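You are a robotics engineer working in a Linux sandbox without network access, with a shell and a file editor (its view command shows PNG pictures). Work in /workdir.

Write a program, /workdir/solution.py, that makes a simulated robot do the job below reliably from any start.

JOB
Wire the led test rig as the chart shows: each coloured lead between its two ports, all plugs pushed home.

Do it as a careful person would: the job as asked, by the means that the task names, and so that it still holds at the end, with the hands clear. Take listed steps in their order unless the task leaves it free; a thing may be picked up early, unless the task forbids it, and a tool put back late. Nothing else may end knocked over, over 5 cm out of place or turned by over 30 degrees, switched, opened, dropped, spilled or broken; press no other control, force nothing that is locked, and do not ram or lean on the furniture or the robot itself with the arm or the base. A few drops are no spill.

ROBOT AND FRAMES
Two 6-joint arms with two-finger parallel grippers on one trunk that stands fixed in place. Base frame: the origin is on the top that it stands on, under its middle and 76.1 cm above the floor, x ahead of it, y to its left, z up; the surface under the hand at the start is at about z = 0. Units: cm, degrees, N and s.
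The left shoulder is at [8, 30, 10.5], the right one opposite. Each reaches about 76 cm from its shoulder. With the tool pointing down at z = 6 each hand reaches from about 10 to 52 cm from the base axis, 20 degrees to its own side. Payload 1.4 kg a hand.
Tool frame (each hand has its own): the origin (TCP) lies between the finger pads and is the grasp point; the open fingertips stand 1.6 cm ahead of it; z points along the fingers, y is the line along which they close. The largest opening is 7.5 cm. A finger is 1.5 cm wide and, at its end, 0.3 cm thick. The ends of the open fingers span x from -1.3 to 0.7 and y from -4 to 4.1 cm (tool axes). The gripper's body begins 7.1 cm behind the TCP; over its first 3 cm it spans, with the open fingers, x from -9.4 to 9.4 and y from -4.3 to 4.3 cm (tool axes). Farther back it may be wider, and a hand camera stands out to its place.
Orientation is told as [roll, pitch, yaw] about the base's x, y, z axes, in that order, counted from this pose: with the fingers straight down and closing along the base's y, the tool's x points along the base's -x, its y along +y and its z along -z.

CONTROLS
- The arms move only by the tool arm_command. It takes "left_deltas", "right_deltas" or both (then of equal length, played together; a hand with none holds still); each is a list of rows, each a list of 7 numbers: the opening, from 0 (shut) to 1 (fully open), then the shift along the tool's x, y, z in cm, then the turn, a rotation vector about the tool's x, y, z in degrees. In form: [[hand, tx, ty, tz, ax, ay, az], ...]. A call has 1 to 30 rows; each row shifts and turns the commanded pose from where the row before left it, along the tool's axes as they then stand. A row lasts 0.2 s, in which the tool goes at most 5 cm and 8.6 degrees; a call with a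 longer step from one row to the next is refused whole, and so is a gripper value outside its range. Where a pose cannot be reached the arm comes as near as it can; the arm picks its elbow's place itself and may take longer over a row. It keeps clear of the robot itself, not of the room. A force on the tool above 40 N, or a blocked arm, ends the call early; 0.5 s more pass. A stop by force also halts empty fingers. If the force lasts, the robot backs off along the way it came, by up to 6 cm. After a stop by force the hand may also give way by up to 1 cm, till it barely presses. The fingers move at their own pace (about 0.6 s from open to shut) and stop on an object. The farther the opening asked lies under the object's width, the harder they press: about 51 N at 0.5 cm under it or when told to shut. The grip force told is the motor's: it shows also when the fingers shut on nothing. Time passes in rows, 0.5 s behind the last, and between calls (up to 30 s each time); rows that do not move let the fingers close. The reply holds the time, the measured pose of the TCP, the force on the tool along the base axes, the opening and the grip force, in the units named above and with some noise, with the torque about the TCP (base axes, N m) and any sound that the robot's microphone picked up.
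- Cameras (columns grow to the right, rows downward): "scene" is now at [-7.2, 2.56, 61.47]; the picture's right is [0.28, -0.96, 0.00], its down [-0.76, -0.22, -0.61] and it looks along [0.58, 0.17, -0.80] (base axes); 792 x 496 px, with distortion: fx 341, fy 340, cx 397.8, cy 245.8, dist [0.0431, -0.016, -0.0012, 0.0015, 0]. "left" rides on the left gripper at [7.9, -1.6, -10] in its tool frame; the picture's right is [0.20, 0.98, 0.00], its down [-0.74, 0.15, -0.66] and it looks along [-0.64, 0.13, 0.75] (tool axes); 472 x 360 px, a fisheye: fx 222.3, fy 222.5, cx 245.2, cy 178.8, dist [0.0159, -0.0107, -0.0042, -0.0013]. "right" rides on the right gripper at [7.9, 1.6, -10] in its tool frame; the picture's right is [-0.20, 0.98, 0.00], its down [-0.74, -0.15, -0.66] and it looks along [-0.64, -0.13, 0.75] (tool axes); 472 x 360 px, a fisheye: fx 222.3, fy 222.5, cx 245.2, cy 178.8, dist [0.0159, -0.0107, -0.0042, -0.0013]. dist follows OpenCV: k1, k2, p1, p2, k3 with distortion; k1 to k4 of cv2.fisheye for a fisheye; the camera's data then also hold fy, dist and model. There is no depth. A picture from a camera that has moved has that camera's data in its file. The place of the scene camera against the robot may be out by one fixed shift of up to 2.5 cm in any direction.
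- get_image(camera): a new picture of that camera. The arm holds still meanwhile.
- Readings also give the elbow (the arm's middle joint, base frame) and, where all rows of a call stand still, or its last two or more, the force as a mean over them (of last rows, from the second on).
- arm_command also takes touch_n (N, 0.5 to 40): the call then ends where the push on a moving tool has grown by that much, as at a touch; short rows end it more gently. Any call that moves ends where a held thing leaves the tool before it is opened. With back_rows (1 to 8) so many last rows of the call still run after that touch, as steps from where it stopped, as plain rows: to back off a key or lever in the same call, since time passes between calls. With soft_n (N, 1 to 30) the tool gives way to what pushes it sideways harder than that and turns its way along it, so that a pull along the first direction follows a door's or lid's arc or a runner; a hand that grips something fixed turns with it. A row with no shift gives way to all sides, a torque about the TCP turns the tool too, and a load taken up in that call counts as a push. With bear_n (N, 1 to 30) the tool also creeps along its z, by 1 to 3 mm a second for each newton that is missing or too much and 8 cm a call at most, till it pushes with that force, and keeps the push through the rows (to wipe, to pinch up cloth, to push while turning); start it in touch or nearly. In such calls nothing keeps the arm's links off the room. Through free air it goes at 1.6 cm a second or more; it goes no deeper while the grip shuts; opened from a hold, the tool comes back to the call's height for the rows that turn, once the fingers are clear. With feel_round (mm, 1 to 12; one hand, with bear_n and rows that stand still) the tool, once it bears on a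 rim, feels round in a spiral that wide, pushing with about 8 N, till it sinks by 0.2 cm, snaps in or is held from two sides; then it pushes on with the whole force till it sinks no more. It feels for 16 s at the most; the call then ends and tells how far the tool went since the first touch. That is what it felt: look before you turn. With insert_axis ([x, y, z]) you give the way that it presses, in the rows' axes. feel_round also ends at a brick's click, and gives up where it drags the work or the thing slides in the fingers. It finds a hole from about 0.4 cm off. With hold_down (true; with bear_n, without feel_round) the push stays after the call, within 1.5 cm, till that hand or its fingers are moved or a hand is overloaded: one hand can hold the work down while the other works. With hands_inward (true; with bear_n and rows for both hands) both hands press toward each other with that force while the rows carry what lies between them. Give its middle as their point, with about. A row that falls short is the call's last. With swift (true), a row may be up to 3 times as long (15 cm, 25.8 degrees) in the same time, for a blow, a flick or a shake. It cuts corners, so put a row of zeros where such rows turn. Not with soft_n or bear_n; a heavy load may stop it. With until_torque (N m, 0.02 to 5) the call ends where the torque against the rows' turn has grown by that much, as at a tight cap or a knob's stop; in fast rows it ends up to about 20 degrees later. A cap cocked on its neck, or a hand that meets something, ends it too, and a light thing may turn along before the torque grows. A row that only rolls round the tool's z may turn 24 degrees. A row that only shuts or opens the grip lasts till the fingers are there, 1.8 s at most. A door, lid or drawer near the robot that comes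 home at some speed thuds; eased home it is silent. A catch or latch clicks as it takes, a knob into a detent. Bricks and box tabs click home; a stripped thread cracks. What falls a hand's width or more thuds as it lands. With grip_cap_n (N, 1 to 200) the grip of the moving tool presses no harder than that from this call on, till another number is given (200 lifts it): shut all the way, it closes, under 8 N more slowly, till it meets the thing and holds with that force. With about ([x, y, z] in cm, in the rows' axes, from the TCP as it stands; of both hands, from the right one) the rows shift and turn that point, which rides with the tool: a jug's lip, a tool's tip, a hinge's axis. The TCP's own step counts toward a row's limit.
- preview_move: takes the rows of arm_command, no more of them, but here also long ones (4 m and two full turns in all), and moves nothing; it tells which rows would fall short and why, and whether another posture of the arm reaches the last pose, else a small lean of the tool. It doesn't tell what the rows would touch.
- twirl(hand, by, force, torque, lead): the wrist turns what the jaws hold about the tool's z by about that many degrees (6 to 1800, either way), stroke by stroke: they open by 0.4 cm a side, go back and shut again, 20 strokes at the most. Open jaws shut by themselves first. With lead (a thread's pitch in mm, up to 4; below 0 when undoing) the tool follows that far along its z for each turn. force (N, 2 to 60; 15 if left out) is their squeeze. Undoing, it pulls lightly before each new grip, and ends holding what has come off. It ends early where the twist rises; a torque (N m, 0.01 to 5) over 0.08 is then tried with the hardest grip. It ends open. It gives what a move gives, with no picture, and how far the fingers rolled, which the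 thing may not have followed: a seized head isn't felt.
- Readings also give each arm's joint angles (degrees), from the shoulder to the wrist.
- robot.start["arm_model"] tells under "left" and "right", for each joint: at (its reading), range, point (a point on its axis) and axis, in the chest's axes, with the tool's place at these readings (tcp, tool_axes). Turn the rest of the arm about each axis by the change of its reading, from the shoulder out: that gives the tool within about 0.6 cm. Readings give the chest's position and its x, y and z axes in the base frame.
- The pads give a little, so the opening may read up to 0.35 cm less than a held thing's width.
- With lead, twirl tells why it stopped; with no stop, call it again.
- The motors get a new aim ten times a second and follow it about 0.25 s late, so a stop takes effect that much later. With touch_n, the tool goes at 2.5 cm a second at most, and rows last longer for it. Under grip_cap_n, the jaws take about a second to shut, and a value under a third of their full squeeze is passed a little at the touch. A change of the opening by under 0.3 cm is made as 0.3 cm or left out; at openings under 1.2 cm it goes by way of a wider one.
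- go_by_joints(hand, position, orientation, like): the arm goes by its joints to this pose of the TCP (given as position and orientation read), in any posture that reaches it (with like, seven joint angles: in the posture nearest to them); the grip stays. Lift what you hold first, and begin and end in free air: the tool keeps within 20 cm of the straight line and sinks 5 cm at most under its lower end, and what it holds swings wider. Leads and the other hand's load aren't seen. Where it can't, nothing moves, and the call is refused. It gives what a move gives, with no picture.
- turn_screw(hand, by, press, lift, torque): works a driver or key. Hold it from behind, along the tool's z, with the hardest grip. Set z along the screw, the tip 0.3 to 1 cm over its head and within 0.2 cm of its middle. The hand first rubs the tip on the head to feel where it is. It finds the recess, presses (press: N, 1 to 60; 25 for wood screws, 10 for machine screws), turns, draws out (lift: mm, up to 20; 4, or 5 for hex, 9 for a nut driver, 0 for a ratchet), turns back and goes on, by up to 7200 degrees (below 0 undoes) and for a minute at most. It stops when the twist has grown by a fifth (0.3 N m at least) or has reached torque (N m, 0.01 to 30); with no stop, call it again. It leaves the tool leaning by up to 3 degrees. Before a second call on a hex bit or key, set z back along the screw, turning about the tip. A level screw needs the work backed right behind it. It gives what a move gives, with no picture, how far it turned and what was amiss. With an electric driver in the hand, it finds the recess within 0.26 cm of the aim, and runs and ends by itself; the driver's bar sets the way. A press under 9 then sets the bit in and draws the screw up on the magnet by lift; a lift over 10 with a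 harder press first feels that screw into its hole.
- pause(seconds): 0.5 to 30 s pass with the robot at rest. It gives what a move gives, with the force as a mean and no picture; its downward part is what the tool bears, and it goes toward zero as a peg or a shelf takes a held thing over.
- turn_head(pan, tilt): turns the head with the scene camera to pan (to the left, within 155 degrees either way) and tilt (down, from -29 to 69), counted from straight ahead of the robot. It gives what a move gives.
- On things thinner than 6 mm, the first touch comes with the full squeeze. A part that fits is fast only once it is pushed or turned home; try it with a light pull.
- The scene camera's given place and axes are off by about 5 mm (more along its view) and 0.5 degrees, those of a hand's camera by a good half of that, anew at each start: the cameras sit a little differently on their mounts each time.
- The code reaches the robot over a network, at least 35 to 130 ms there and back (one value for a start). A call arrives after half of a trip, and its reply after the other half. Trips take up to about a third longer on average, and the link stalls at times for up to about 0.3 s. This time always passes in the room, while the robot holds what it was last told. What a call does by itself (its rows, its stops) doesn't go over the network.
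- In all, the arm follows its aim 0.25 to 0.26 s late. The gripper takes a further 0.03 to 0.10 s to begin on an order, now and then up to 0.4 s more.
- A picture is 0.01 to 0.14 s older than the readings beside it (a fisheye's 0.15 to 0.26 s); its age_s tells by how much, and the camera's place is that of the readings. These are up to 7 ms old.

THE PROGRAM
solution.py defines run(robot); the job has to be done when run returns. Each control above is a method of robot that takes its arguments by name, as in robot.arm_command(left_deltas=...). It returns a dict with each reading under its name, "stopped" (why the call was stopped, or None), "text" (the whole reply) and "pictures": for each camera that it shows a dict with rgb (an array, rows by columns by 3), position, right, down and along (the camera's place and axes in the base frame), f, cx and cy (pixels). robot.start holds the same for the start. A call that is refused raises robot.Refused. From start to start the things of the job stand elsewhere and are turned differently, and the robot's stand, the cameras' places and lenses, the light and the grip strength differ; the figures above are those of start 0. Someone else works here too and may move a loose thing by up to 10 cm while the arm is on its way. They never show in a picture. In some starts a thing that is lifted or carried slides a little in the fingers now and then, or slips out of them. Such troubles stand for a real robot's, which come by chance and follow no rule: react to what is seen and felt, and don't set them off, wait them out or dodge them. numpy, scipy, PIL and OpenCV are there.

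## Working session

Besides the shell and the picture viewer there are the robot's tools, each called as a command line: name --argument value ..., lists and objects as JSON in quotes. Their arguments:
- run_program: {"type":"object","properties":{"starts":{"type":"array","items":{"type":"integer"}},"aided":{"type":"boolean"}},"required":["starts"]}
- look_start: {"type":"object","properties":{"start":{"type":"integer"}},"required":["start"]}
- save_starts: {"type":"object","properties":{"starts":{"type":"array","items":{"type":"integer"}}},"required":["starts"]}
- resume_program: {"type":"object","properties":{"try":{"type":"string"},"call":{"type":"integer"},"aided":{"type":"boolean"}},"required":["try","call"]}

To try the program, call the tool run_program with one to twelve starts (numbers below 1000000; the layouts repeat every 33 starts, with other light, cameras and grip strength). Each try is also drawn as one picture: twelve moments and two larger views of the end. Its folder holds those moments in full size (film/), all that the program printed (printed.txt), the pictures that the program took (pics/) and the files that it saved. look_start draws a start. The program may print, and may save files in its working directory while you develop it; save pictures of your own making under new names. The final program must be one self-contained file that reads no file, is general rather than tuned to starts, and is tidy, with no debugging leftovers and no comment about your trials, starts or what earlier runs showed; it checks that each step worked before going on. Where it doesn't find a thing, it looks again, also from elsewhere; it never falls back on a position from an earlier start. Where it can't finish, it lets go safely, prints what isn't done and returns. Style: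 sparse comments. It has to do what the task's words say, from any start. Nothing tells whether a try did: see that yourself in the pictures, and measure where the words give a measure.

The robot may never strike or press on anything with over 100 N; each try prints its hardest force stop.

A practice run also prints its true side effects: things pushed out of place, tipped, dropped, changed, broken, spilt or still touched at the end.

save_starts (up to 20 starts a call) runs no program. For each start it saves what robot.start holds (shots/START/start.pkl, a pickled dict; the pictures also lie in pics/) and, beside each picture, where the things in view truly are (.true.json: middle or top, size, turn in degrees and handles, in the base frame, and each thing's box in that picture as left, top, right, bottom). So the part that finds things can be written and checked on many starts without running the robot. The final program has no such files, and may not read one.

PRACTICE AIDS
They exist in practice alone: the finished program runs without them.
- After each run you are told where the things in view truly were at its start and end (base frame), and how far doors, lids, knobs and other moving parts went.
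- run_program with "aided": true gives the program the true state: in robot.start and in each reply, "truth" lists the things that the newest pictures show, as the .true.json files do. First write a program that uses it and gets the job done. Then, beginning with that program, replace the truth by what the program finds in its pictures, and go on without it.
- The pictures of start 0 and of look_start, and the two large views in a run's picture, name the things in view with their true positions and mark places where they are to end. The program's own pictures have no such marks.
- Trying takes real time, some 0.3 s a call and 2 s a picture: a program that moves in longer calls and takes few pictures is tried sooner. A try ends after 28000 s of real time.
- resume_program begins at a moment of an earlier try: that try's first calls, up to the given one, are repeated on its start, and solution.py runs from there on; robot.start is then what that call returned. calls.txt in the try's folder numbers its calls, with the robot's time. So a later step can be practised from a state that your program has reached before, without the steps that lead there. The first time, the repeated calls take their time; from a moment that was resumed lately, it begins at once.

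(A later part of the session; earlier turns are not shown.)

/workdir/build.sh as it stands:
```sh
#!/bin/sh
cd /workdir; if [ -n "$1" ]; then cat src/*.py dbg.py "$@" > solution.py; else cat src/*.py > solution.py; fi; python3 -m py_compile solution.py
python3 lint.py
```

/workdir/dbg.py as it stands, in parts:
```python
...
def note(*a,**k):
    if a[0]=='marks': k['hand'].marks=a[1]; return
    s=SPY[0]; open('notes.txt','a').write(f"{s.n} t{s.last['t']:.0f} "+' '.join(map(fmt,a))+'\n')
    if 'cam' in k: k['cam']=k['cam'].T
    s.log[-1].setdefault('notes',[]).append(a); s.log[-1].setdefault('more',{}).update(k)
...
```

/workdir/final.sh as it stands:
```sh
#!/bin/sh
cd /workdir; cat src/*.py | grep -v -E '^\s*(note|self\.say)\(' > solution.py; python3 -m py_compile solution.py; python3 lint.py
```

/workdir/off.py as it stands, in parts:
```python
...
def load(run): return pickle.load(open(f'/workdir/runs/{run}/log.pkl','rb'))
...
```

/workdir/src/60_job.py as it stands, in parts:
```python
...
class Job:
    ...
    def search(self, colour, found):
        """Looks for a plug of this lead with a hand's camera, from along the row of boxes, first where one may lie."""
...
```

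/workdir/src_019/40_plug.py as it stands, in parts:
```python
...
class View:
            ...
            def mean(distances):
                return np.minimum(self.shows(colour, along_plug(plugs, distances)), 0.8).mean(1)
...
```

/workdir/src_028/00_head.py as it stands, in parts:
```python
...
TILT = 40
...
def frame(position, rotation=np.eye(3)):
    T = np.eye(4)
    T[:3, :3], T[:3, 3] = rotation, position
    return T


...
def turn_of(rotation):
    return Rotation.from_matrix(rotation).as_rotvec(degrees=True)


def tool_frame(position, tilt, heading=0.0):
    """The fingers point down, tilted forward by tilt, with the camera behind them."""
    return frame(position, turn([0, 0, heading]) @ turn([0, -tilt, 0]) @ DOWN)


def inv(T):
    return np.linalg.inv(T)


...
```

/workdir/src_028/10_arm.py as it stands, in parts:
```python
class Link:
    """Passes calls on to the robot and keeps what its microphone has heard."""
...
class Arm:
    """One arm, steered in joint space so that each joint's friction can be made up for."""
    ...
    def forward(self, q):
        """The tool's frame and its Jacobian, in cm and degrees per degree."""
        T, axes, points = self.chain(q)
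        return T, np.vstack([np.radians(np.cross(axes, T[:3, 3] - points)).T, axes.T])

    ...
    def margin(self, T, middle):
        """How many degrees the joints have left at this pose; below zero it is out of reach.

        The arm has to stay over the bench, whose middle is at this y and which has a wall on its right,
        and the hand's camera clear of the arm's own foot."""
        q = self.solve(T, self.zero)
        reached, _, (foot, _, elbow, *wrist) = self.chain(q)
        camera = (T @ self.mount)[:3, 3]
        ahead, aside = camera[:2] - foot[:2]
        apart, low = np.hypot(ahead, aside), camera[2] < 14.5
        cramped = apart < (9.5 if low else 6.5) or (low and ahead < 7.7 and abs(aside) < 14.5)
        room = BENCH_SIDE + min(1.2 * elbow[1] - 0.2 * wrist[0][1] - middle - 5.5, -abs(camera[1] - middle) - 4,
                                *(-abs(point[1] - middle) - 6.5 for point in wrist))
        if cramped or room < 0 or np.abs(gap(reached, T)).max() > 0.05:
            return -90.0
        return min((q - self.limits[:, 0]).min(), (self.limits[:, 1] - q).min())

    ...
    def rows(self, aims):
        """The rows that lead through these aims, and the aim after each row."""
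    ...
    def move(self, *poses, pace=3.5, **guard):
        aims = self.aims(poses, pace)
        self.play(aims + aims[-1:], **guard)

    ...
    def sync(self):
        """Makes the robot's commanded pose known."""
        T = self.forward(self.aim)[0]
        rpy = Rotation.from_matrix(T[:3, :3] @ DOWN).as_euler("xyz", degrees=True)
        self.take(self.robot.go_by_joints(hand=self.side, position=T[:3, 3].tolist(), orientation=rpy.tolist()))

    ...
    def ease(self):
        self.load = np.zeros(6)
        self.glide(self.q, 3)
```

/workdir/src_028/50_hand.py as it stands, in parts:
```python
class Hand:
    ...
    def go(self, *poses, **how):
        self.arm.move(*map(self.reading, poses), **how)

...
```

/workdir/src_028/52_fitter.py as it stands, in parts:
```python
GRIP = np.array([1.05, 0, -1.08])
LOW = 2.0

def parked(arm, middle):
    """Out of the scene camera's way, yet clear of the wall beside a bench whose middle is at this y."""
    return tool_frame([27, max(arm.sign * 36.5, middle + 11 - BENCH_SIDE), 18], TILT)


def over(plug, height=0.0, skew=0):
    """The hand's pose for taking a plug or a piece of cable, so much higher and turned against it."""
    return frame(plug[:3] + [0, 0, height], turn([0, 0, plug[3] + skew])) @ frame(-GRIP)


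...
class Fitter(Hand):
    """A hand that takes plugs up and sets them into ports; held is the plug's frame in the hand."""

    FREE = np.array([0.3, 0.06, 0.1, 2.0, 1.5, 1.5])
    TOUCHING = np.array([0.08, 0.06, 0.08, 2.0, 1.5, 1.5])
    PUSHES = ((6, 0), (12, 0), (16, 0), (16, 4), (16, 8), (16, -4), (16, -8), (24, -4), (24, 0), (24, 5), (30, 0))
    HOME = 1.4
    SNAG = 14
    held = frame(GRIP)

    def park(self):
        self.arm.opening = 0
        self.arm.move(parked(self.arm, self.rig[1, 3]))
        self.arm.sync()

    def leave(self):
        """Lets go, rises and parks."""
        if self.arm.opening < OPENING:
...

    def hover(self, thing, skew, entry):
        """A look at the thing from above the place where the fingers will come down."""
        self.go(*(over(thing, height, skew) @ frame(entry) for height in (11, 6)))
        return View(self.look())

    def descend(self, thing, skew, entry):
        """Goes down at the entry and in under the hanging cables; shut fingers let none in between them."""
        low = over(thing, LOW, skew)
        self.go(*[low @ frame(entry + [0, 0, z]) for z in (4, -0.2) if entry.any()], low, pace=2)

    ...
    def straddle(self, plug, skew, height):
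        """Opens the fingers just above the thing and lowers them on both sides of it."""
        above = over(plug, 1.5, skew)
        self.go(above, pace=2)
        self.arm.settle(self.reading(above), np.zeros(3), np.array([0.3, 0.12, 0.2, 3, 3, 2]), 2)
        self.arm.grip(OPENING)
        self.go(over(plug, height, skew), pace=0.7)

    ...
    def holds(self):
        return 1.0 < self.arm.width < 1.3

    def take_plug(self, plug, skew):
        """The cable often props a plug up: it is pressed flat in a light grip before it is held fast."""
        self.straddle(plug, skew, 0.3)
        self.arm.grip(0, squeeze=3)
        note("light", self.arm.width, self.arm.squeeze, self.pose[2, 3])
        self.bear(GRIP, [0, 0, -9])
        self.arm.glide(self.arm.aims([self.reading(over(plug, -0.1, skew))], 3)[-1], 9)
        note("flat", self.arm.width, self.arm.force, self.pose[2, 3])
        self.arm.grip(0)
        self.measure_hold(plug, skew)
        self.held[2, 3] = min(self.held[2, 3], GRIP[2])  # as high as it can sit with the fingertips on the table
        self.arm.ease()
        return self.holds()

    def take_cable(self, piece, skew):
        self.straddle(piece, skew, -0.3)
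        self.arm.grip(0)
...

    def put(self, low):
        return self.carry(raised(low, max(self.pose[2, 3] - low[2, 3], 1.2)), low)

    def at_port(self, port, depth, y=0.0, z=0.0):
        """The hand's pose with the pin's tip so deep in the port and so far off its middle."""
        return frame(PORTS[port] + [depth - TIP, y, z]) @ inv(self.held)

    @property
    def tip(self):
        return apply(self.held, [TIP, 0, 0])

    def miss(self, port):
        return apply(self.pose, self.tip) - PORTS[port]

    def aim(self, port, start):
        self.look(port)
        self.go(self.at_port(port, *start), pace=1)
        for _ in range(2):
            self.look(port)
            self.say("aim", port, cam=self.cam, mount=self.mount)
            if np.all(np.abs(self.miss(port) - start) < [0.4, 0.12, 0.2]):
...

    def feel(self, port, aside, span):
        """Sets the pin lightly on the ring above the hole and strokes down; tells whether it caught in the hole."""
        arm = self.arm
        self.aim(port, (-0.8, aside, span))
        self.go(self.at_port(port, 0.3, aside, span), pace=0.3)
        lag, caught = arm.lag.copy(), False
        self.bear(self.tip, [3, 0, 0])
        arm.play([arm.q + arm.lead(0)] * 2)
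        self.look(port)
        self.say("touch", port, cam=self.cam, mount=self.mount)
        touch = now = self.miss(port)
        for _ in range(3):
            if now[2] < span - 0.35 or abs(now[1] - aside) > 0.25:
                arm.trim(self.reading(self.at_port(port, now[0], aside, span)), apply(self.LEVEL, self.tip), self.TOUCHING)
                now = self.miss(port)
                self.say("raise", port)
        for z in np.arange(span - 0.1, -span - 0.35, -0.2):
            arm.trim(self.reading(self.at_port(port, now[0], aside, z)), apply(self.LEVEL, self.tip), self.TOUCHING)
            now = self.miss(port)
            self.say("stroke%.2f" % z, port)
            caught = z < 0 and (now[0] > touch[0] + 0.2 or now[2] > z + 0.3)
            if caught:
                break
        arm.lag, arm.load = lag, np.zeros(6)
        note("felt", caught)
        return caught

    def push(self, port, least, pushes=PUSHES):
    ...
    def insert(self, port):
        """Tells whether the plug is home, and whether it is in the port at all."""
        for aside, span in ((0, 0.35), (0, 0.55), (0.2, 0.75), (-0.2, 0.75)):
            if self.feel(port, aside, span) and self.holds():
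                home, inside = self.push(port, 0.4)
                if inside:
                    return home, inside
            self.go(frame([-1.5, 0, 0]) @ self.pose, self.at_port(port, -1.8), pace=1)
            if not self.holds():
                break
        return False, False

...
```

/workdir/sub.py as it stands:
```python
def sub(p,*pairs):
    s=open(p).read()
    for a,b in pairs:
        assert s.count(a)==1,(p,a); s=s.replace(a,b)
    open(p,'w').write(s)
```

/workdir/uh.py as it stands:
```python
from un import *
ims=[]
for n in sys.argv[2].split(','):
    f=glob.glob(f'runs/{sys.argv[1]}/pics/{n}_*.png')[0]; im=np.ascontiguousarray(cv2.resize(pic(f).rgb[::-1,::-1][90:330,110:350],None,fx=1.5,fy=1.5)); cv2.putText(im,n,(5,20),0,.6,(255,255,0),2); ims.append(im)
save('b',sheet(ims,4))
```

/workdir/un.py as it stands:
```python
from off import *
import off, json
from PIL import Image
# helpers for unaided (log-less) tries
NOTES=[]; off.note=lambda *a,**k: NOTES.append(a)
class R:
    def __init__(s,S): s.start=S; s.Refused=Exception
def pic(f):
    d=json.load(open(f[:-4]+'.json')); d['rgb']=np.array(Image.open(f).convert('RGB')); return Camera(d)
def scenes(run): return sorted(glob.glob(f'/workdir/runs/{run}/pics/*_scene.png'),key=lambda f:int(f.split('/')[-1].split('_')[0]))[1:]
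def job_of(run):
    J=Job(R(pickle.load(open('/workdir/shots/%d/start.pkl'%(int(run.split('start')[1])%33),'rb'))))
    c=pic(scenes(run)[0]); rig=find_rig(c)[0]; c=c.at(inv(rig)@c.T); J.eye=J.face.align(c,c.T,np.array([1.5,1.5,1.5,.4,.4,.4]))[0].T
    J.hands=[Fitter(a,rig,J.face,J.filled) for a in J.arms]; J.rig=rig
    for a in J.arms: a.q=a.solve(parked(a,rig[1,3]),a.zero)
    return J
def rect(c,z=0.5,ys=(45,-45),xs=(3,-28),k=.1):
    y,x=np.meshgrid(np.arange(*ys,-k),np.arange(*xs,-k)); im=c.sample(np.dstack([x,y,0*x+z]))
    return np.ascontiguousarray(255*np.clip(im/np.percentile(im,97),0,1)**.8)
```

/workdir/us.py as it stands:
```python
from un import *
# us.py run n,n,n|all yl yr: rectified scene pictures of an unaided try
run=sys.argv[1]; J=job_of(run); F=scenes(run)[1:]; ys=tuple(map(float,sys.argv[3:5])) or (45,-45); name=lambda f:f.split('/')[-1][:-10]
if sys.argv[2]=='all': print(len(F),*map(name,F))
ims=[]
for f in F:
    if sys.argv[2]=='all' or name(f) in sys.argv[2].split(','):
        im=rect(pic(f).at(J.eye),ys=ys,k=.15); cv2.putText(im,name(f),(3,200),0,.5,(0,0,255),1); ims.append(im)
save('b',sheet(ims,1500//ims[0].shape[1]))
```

```bash
cd /workdir; python3 - <<'E'
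from sub import sub
sub('src/52_fitter.py',
('LOW = 2.0','LOW = 2.2'),
('''    held = frame(GRIP)
''','''    held, misses = frame(GRIP), 0
'''),
('''    def hover(self, thing''','''    @property
    def headroom(self):
        """How high the shut fingers keep over a thing: higher after misses, lest they shove it aside as they open."""
        return LOW + 0.3 * min(self.misses, 2)

    def hover(self, thing'''),
('low = over(thing, LOW, skew)','low = over(thing, self.headroom, skew)'),
('for z in (4, -0.2) if','for z in (4, -0.3) if'),
('above = over(plug, 1.5, skew)','above = over(plug, self.headroom - 0.4, skew)'),
('''        self.arm.ease()
        return self.holds()

    def take_cable''','''        self.arm.ease()
        self.misses = 0 if self.holds() else self.misses + 1
        return self.holds()

    def take_cable'''))
E
python3 - <<'E'
import glob,numpy as np
for d in sorted(glob.glob('/workdir/runs/028_*')):
    n=sorted(int(f.split('/')[-1][:-10]) for f in glob.glob(d+'/pics/*_scene.png'))[2:]
    print(d[-4:],*[f'{a}+{b-a}' if not 30<b-a<48 else '.' for a,b in zip(n,n[1:])])
E
```

```text
5000 . . . . . . . . . . . . . .
5001 . . . . . . . . 343+17 . . . . . .
5002 . . . . . . . . . . 397+14 . . 484+16 . .
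5003 . . . . 199+20 . . . . . . . . 526+19 . .
5004 . . . . . . . . . . . . . .
5005 . . . . . . . . . . . . . 520+111 631+111 .
5006 . . 113+22 135+24 159+23 182+21 203+18 . . . 337+18 355+21 . . . . . 575+93 . . . .
5007 . . . . . 236+9 245+17 . . 332+20 . . . . . . .
5008 . . . 147+16 163+16 . . . . . . 403+53 . . . 564+14 .
5009 23+23 46+134 . . . . . . . . 479+86 565+17 582+14 . . . . 745+15 .
5010 . . . . . . . 305+15 320+1 321+1 322+1 323+1 . . . . . . 549+1 550+1 551+1 552+1 553+1 554+1 555+1 556+1 557+1 558+1 559+1 560+1
5011 . 70+18 88+22 . . 187+63 250+59 309+19 328+22 350+18 368+15 383+21 404+56 460+17 477+60 537+54 . . . . . 771+18 789+18 807+17 824+22 846+23 869+17 886+83
```

```bash
cd /workdir; python3 us.py 028_start5005 520,631,742 42 5; cp v/b.png v/b1.png; python3 us.py 028_start5006 113,135,159,182,203,221 45 8; cp v/b.png v/b2.png; python3 us.py 028_start5009 023,046,180,479,565,582 -5 -42; python3 - <<'E'
import cv2,numpy as np
cv2.imwrite('/workdir/v/b.png',np.vstack([cv2.imread(f'/workdir/v/{n}.png') for n in('b1','b2','b')]))
E
ls runs/028_start5005/pics | grep png | awk -F_ '$1>=520' | tr '\n' ' ' | sed 's/_left.png//g'; echo; ls runs/028_start5009/pics | grep png | awk -F_ '$1>=46 && $1<=180' | tr '\n' ' '| sed 's/.png//g'
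```

```text
520_scene.png 522 524 531 534 536 539 544 555 557 560 565 577 579 582 587 602 604 607 612 631_scene.png 633 635 643 646 648 651 656 667 669 672 677 689 691 694 699 714 716 719 724 742_scene.png 744 746 755 758 760 763 766 784_scene.png 
046_scene 049_left 051_left 061_left 065_left 067_left 070_left 076_left 088_left 090_left 094_left 100_left 113_left 116_left 119_left 125_left 141_left 143_left 146_left 152_left 180_scene 
```

View /workdir/v/b.png

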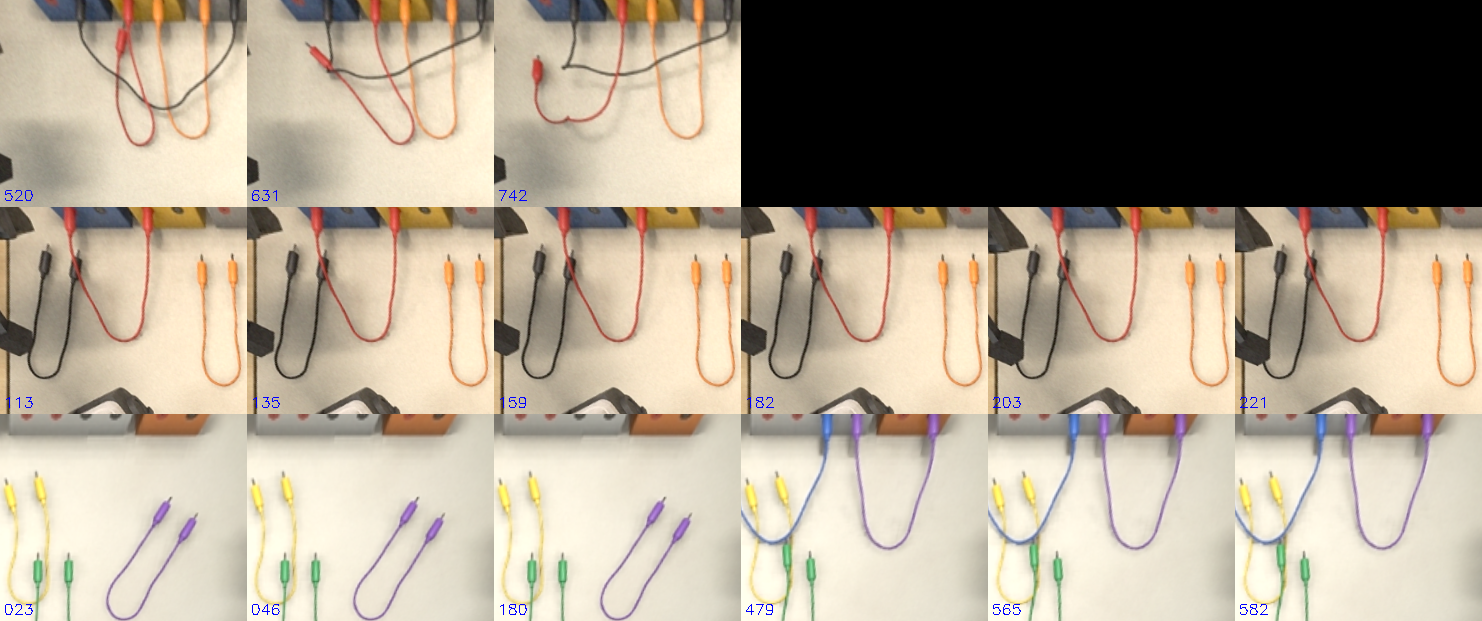

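```bash
cd /workdir; python3 us.py 028_start5006 113,135,159,182,203,221 -5 -42; cp v/b.png v/b2.png; python3 us.py 028_start5009 023,046,180,479,565,582 36 -1; python3 - <<'E'
import cv2,numpy as np
cv2.imwrite('/workdir/v/b1.png',np.vstack([cv2.imread(f'/workdir/v/{n}.png') for n in('b2','b')]))
E
python3 uh.py 028_start5009 061,076,100,152;  python3 - <<'E'
import cv2,numpy as np
a,b=[cv2.imread(f'/workdir/v/{n}.png') for n in('b1','b')]
cv2.imwrite('/workdir/v/b.png',np.vstack([a[:,:1440],b]))
E
ls runs/028_start5006/pics | grep png | awk -F_ '$1>=113 && $1<=221' | tr '\n' ' '| sed 's/.png//g'
```

```text
113_scene 116_left 118_left 128_left 135_scene 138_left 140_left 150_left 159_scene 162_left 164_left 173_left 182_scene 185_left 187_left 196_left 203_scene 206_left 221_scene 
```

View /workdir/v/b.png

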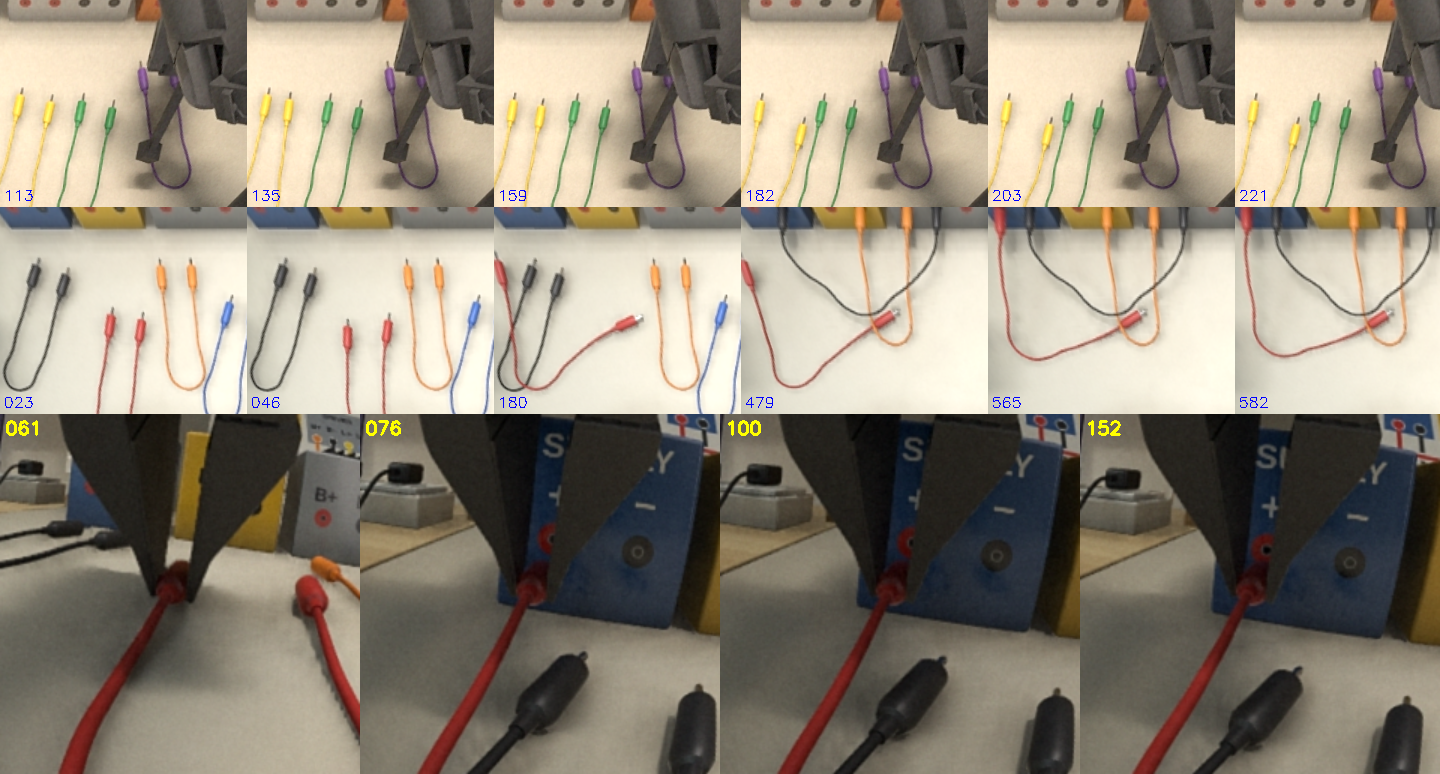

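```bash
cd /workdir; cat > a29.py <<'E'
from off import *
T=[(0,.35),(0,.55),(.2,.75),(-.2,.75)]; I=[]
for d in sorted(sum([glob.glob(f'runs/{r}*') for r in sys.argv[1].split(',')],[])):
    S,L=load(d[5:]); cur=None
    for e in L:
        for a in e.get('notes',[]):
            if a[0]=='wire': cur=[]; 
            if a[0]=='aim': last=a[3]
            if a[0]=='touch':
                if not cur: I.append((d[14:],list(e['r']['pictures'])[0][0],a[2],cur))
                cur.append([*(a[3][1:]-T[len(cur)]),*(a[3][1:]-last[1:]),0])
            if a[0]=='felt': cur[-1][-1]=a[1]
F=np.array([i[3][0] for i in I]); print(len(I),collections.Counter(len(i[3]) for i in I))
print('y',np.percentile(F[:,0],[1,5,25,50,75,95,99]),'z',np.percentile(F[:,1],[1,5,25,50,75,95,99]))
P=np.array([a[:2]+b[:2] for i in I for a,b in zip(i[3],i[3][1:])]); print(len(P),'corr',np.corrcoef(P[:,0],P[:,2])[0,1],np.corrcoef(P[:,1],P[:,3])[0,1],'rms next',np.sqrt((P[:,2:]**2).mean(0)),[np.sqrt(((P[:,2:]-k*P[:,:2])**2).mean(0)) for k in(.5,.7,1)])
for p in range(14):
    for s in 'lr':
        A=np.array([i[3][0] for i in I if i[2]==p and i[1]==s])
        if len(A)>4: print(p,s,len(A),A[:,:2].mean(0),A[:,:2].std(0),'again',sum(len(i[3])>1 for i in I if i[2]==p and i[1]==s),end=' | ')
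Q=[]
for k,i in enumerate(I):
    prev=[j[3][0][:2] for j in I[max(k-14,0):k] if j[:2]==i[:2]]
    if prev: Q.append([*np.mean(prev,0),*i[3][0][:2]])
Q=np.array(Q); print('\nprev',np.corrcoef(Q[:,0],Q[:,2])[0,1],np.corrcoef(Q[:,1],Q[:,3])[0,1])
for lo,hi in((-9,-.6),(-.6,-.45),(-.45,-.3),(-.3,-.15),(-.15,0),(0,.15),(.15,9)): m=(F[:,1]>=lo)&(F[:,1]<hi); print(lo,hi,m.sum(),sum(len(i[3])>1 for i,k in zip(I,m) if k),end=' | ')
print()
for lo,hi in((0,.05),(.05,.1),(.1,.15),(.15,.2),(.2,.3),(.3,9)): m=(abs(F[:,0])>=lo)&(abs(F[:,0])<hi); print(lo,hi,m.sum(),sum(len(i[3])>1 for i,k in zip(I,m) if k),end=' | ')
E
python3 a29.py 021,023,024,026
```

```text
618 Counter({1: 586, 2: 23, 3: 6, 4: 3})
y [-0.41 -0.17 -0.04  0.    0.05  0.2   0.35] z [-1.1  -0.77 -0.37 -0.28 -0.19  0.05  0.2 ]
44 corr 0.5984009270057608 0.762878016781113 rms next [0.25 0.53] [array([0.2 , 0.27]), array([0.22, 0.21]), array([0.26, 0.25])]
0 l 44 [-0.   -0.36] [0.11 0.21] again 1 | 1 l 44 [-0.   -0.33] [0.11 0.27] again 2 | 2 l 44 [ 0.01 -0.33] [0.08 0.16] again 0 | 3 l 39 [-0.01 -0.27] [0.09 0.13] again 0 | 3 r 5 [ 0.   -0.04] [0.3  0.08] again 1 | 4 l 42 [ 0.03 -0.28] [0.11 0.19] again 2 | 5 l 44 [ 0.02 -0.26] [0.14 0.22] again 3 | 6 r 43 [-0.04 -0.15] [0.13 0.21] again 5 | 7 l 8 [-0.01 -0.33] [0.09 0.15] again 1 | 7 r 37 [ 0.01 -0.18] [0.11 0.19] again 1 | 8 r 41 [ 0.02 -0.25] [0.11 0.18] again 1 | 9 l 14 [ 0.04 -0.11] [0.2  0.22] again 0 | 9 r 30 [-0.04 -0.35] [0.17 0.12] again 2 | 10 l 11 [-0.09 -0.01] [0.07 0.28] again 0 | 10 r 33 [ 0.04 -0.42] [0.09 0.27] again 2 | 11 r 45 [ 0.03 -0.31] [0.17 0.24] again 5 | 12 r 44 [ 0.01 -0.44] [0.09 0.26] again 1 | 13 r 45 [-0.03 -0.44] [0.09 0.25] again 3 | 
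prev 0.17038905022880715 0.22322641886916988
-9 -0.6 55 13 | -0.6 -0.45 49 6 | -0.45 -0.3 168 4 | -0.3 -0.15 222 2 | -0.15 0 78 5 | 0 0.15 37 1 | 0.15 9 9 1 | 
0 0.05 326 5 | 0.05 0.1 129 4 | 0.1 0.15 72 5 | 0.15 0.2 34 1 | 0.2 0.3 36 7 | 0.3 9 21 10 | 
```

```bash
cd /workdir; python3 - <<'E'
from sub import sub
sub('src/52_fitter.py',
('''    def feel(self, port, aside, span):
        """Sets the pin lightly on the ring above the hole and strokes down; tells whether it caught in the hole."""
        arm = self.arm
        self.aim(port, (-0.8, aside, span))
        self.go(self.at_port(port, 0.3, aside, span), pace=0.3)
''','''    def feel(self, port, aside, span, drift):
        """Sets the pin lightly on the ring above the hole and strokes down, allowing for its drift on the way to the ring.

        Tells whether it caught in the hole, and how it drifted this time."""
        arm, start = self.arm, [aside, span] - drift * [0.5, 0.7]
        self.aim(port, (-0.8, *start))
        self.go(self.at_port(port, 0.3, *start), pace=0.3)
'''),
('''        note("felt", caught)
        return caught
''','''        note("felt", caught, start)
        return caught, np.clip(touch[1:] - start, -1.3, 1.3)
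'''),
('''        for aside, span in ((0, 0.35), (0, 0.55), (0.2, 0.75), (-0.2, 0.75)):
            if self.feel(port, aside, span) and self.holds():
''','''        drift = np.zeros(2)
        for aside, span in ((0, 0.35), (0, 0.45), (0, 0.6), (0.2, 0.6), (-0.2, 0.6)):
            caught, drift = self.feel(port, aside, span, drift)
            if caught and self.holds():
'''))
E
python3 uh.py 028_start5006 118,128,140,150,164,173,187,196; python3 - <<'E'
import json
for n in (116,118,128,140,150,164,173,187,196,206): print(n,json.load(open(f'/workdir/runs/028_start5006/pics/{n}_left.json'))['position'],end=' ')
E
```

```text
116 [11.43, -1.72, 15.6] 118 [11.9, -3.49, 6.35] 128 [11.44, -3.77, 4.65] 140 [11.97, -3.21, 6.47] 150 [11.85, -2.82, 4.63] 164 [10.81, -3.24, 6.6] 173 [10.69, -3.34, 4.68] 187 [10.89, -2.87, 16.83] 196 [10.88, -2.95, 16.87] 206 [9.08, -4.51, 16.23] 
```

View /workdir/v/b.png

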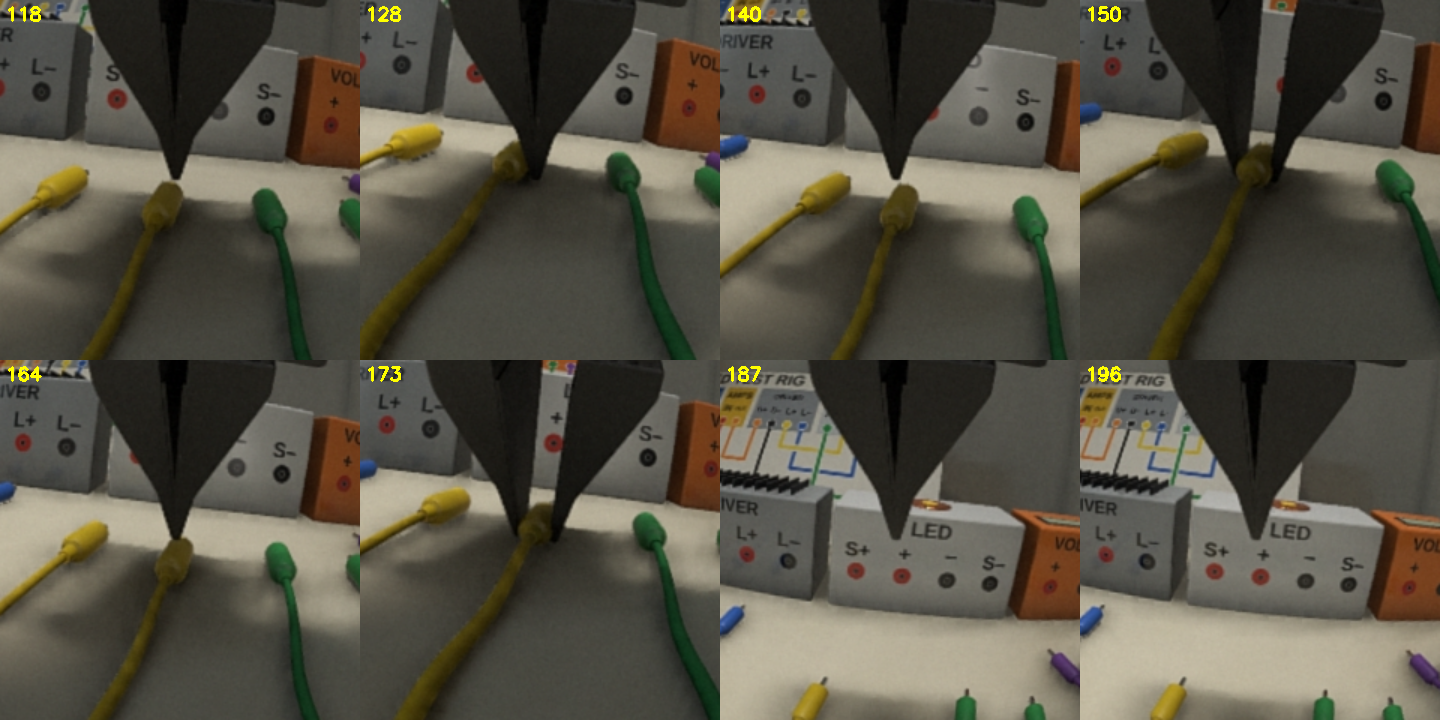

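```bash
cd /workdir; cat > e14.py <<'E'
def run(robot):
    link=Link(robot); out=[]
    for side in ('left','right'):
        arm=Arm(link,side); arm.opening=0
        arm.move(tool_frame([39, arm.sign * 29.5, 16], 8), tool_frame([34, arm.sign * 30, 18], 20), parked(arm, 11)); arm.sync()
        for heading in (0,40,-40) if side=='left' else (0,):
          for z in (4.2,10,16) if heading==0 else (4.2,):
            for y in range(-12,13,3):
                def T(x):
                    A=tool_frame([0,0,0],TILT,heading); return frame(np.array([x,y,z])-(A@arm.mount)[:3,3])@A
                xs=np.arange(15.5,1.4,-.5); last=arm.forward(arm.aim)[0]; rows=[]
                for P in [T(22)]+[T(x) for x in xs]:
                    s=inv(last)@P; last=P; rows.append([0.,*map(float,s[:3,3]),*map(float,turn_of(s[:3,:3]))])
                try: r=robot.preview_move(**{side+'_deltas':rows})['text']
                except robot.Refused as e: r='refused '+str(e)
                out.append((side,heading,z,y,r,[round(arm.margin(T(x),0)) for x in xs]))
    pickle.dump(out,open('prev.pkl','wb')); print(out[4][4][:700])
E
./build.sh e14.py
```

```text
unused: ['Spy', 'run', 'save', 'time', 'true_near']
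```

run_program --starts '[56]' --aided true

```text
start 56: the program ran to its end; ended at 15 s after 76 calls; force stops 0; side effects: none; picture: runs/029_start56/film.png
truly, at the start (base frame, cm): black test lead middle [23.8, 46.2, 0.3]; black test plug middle [34.5, 46.6, 0.6], turned -101.0 degrees; black test plug middle [33.6, 42.0, 0.6], turned -101.0 degrees; red test lead middle [21.4, 27.3, 0.3]; red test plug middle [30.9, 32.0, 0.6], turned -76.0 degrees; red test plug middle [32.0, 27.5, 0.6], turned -76.0 degrees; orange test lead middle [22.6, 20.6, 0.3]; orange test plug middle [32.8, 23.2, 0.6], turned -88.0 degrees; orange test plug middle [33.0, 18.6, 0.6], turned -88.0 degrees; blue test lead middle [23.1, 12.1, 0.3]; blue test plug middle [33.6, 13.8, 0.6], turned -93.0 degrees; blue test plug middle [33.3, 9.2, 0.6], turned -93.0 degrees; yellow test lead middle [16.3, 0.7, 0.3]; yellow test plug middle [26.9, 0.7, 0.6], turned -103.0 degrees; yellow test plug middle [25.9, -3.8, 0.6], turned -103.0 degrees; green test lead middle [15.4, -8.6, 0.3]
truly, at the end (base frame, cm): black test lead middle [23.8, 46.2, 0.3]; black test plug middle [34.5, 46.6, 0.6], turned -101.0 degrees; black test plug middle [33.6, 42.0, 0.6], turned -101.0 degrees; red test lead middle [21.4, 27.3, 0.3]; red test plug middle [30.9, 32.0, 0.6], turned -76.0 degrees; red test plug middle [32.0, 27.5, 0.6], turned -76.0 degrees; orange test lead middle [22.6, 20.6, 0.3]; orange test plug middle [32.8, 23.2, 0.6], turned -88.0 degrees; orange test plug middle [33.0, 18.6, 0.6], turned -88.0 degrees; blue test lead middle [23.1, 12.1, 0.3]; blue test plug middle [33.6, 13.8, 0.6], turned -93.0 degrees; blue test plug middle [33.3, 9.2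, 0.6], turned -93.0 degrees; yellow test lead middle [16.3, 0.7, 0.3]; yellow test plug middle [26.9, 0.7, 0.6], turned -103.0 degrees; yellow test plug middle [25.9, -3.8, 0.6], turned -103.0 degrees; green test lead middle [15.4, -8.6, 0.3]
left hand would fall short: row 19, 20, 21, 22, 23, 24, 25, 26, 27, 28, 29, 30 (row 19: the arm would meet the robot's body; short by 0.7 cm and 0.0 degrees; no clear posture reaches the last pose from here; it does with the tool turned by [-16.0, 21.0, -14.0] degrees about the base axes)
```

```bash
cd /workdir; ./final.sh >/dev/null; python3 - <<'E'
import pickle,re,numpy as np,itertools
O=pickle.load(open('runs/029_start56/prev.pkl','rb')); xs=np.r_[22,np.arange(15.5,1.4,-.5)]
for k,g in itertools.groupby(O,key=lambda o:o[:3]):
    s=''
    for o in g:
        m=re.search(r'\(row (\d+): ([^;]*)',o[4]); mine=next((x for x,v in zip(xs[1:],o[5]) if v<0),0)
        s+=f" {o[3]}:{xs[int(m[1])-1] if m else '-'}{m[2].split()[-1][:2] if m and 'body' not in m[2] else ''}/{mine:g}"
    print(k,s)
E
```

```text
('left', 0, 4.2)  -12:-/0 -9:-/0 -6:3.5/0 -3:6.5/0 0:7.0/0 3:6.5/0 6:4.5/0 9:-/0 12:-/0
('left', 0, 10)  -12:-/0 -9:-/0 -6:-/0 -3:4.0/0 0:5.0/0 3:4.0/0 6:-/0 9:-/0 12:-/0
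('left', 0, 16)  -12:-/0 -9:-/0 -6:-/0 -3:-/0 0:2.0/0 3:-/0 6:-/0 9:-/0 12:-/0
('left', 40, 4.2)  -12:14.0sh/14.5 -9:13.5sh/13.5 -6:12.5sh/12.5 -3:11.5sh/12 0:10.5sh/11 3:9.5sh/10 6:8.5sh/9 9:7.5sh/8 12:6.5sh/7
('left', -40, 4.2)  -12:-/0 -9:-/0 -6:4.5/0 -3:6.5/0 0:7.5/0 3:6.5/0 6:2.0/0 9:-/0 12:-/0
('right', 0, 4.2)  -12:-/0 -9:-/0 -6:4.5/0 -3:7.0/0 0:7.5/0 3:6.5/0 6:3.0/0 9:-/0 12:-/0
('right', 0, 10)  -12:-/0 -9:-/0 -6:-/0 -3:4.0/0 0:5.0/0 3:4.0/0 6:-/0 9:-/0 12:-/0
('right', 0, 16)  -12:-/0 -9:-/0 -6:-/0 -3:-/0 0:2.0/0 3:-/0 6:-/0 9:-/0 12:-/0
```

```bash
cd /workdir; python3 - <<'E'
from sub import sub
sub('src/10_arm.py',
("and the hand's camera clear of the arm's own foot.","and the hand's camera clear of the arm's own foot and of the head's post."),
('''        if cramped or room < 0 or''','''        cramped |= np.hypot(*camera[:2]) < 10.3 - 0.42 * camera[2]
        if cramped or room < 0 or'''))
E
./build.sh steps.py e11.py; cp -r src src_030; python3 t28.py | cut -c1-100 | sed -n '10p;24p;28p'
```

```text
unused: ['true_near']
9  purR13[2.6] bluR10 oraR4 blaR1 redR2 yelL6 greR12
23  redR2[3.6] yelR9 purR13 greR12 bluR7 oraR4 blaR1 bla[np.float64(1.07), np.float64(0.83), np.floa
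27  yelL6[3.7] greL8 purR13 bluR7 oraR4 blaR5 redR2 bla[np.float64(1.21), np.float64(1.2), np.float6
```

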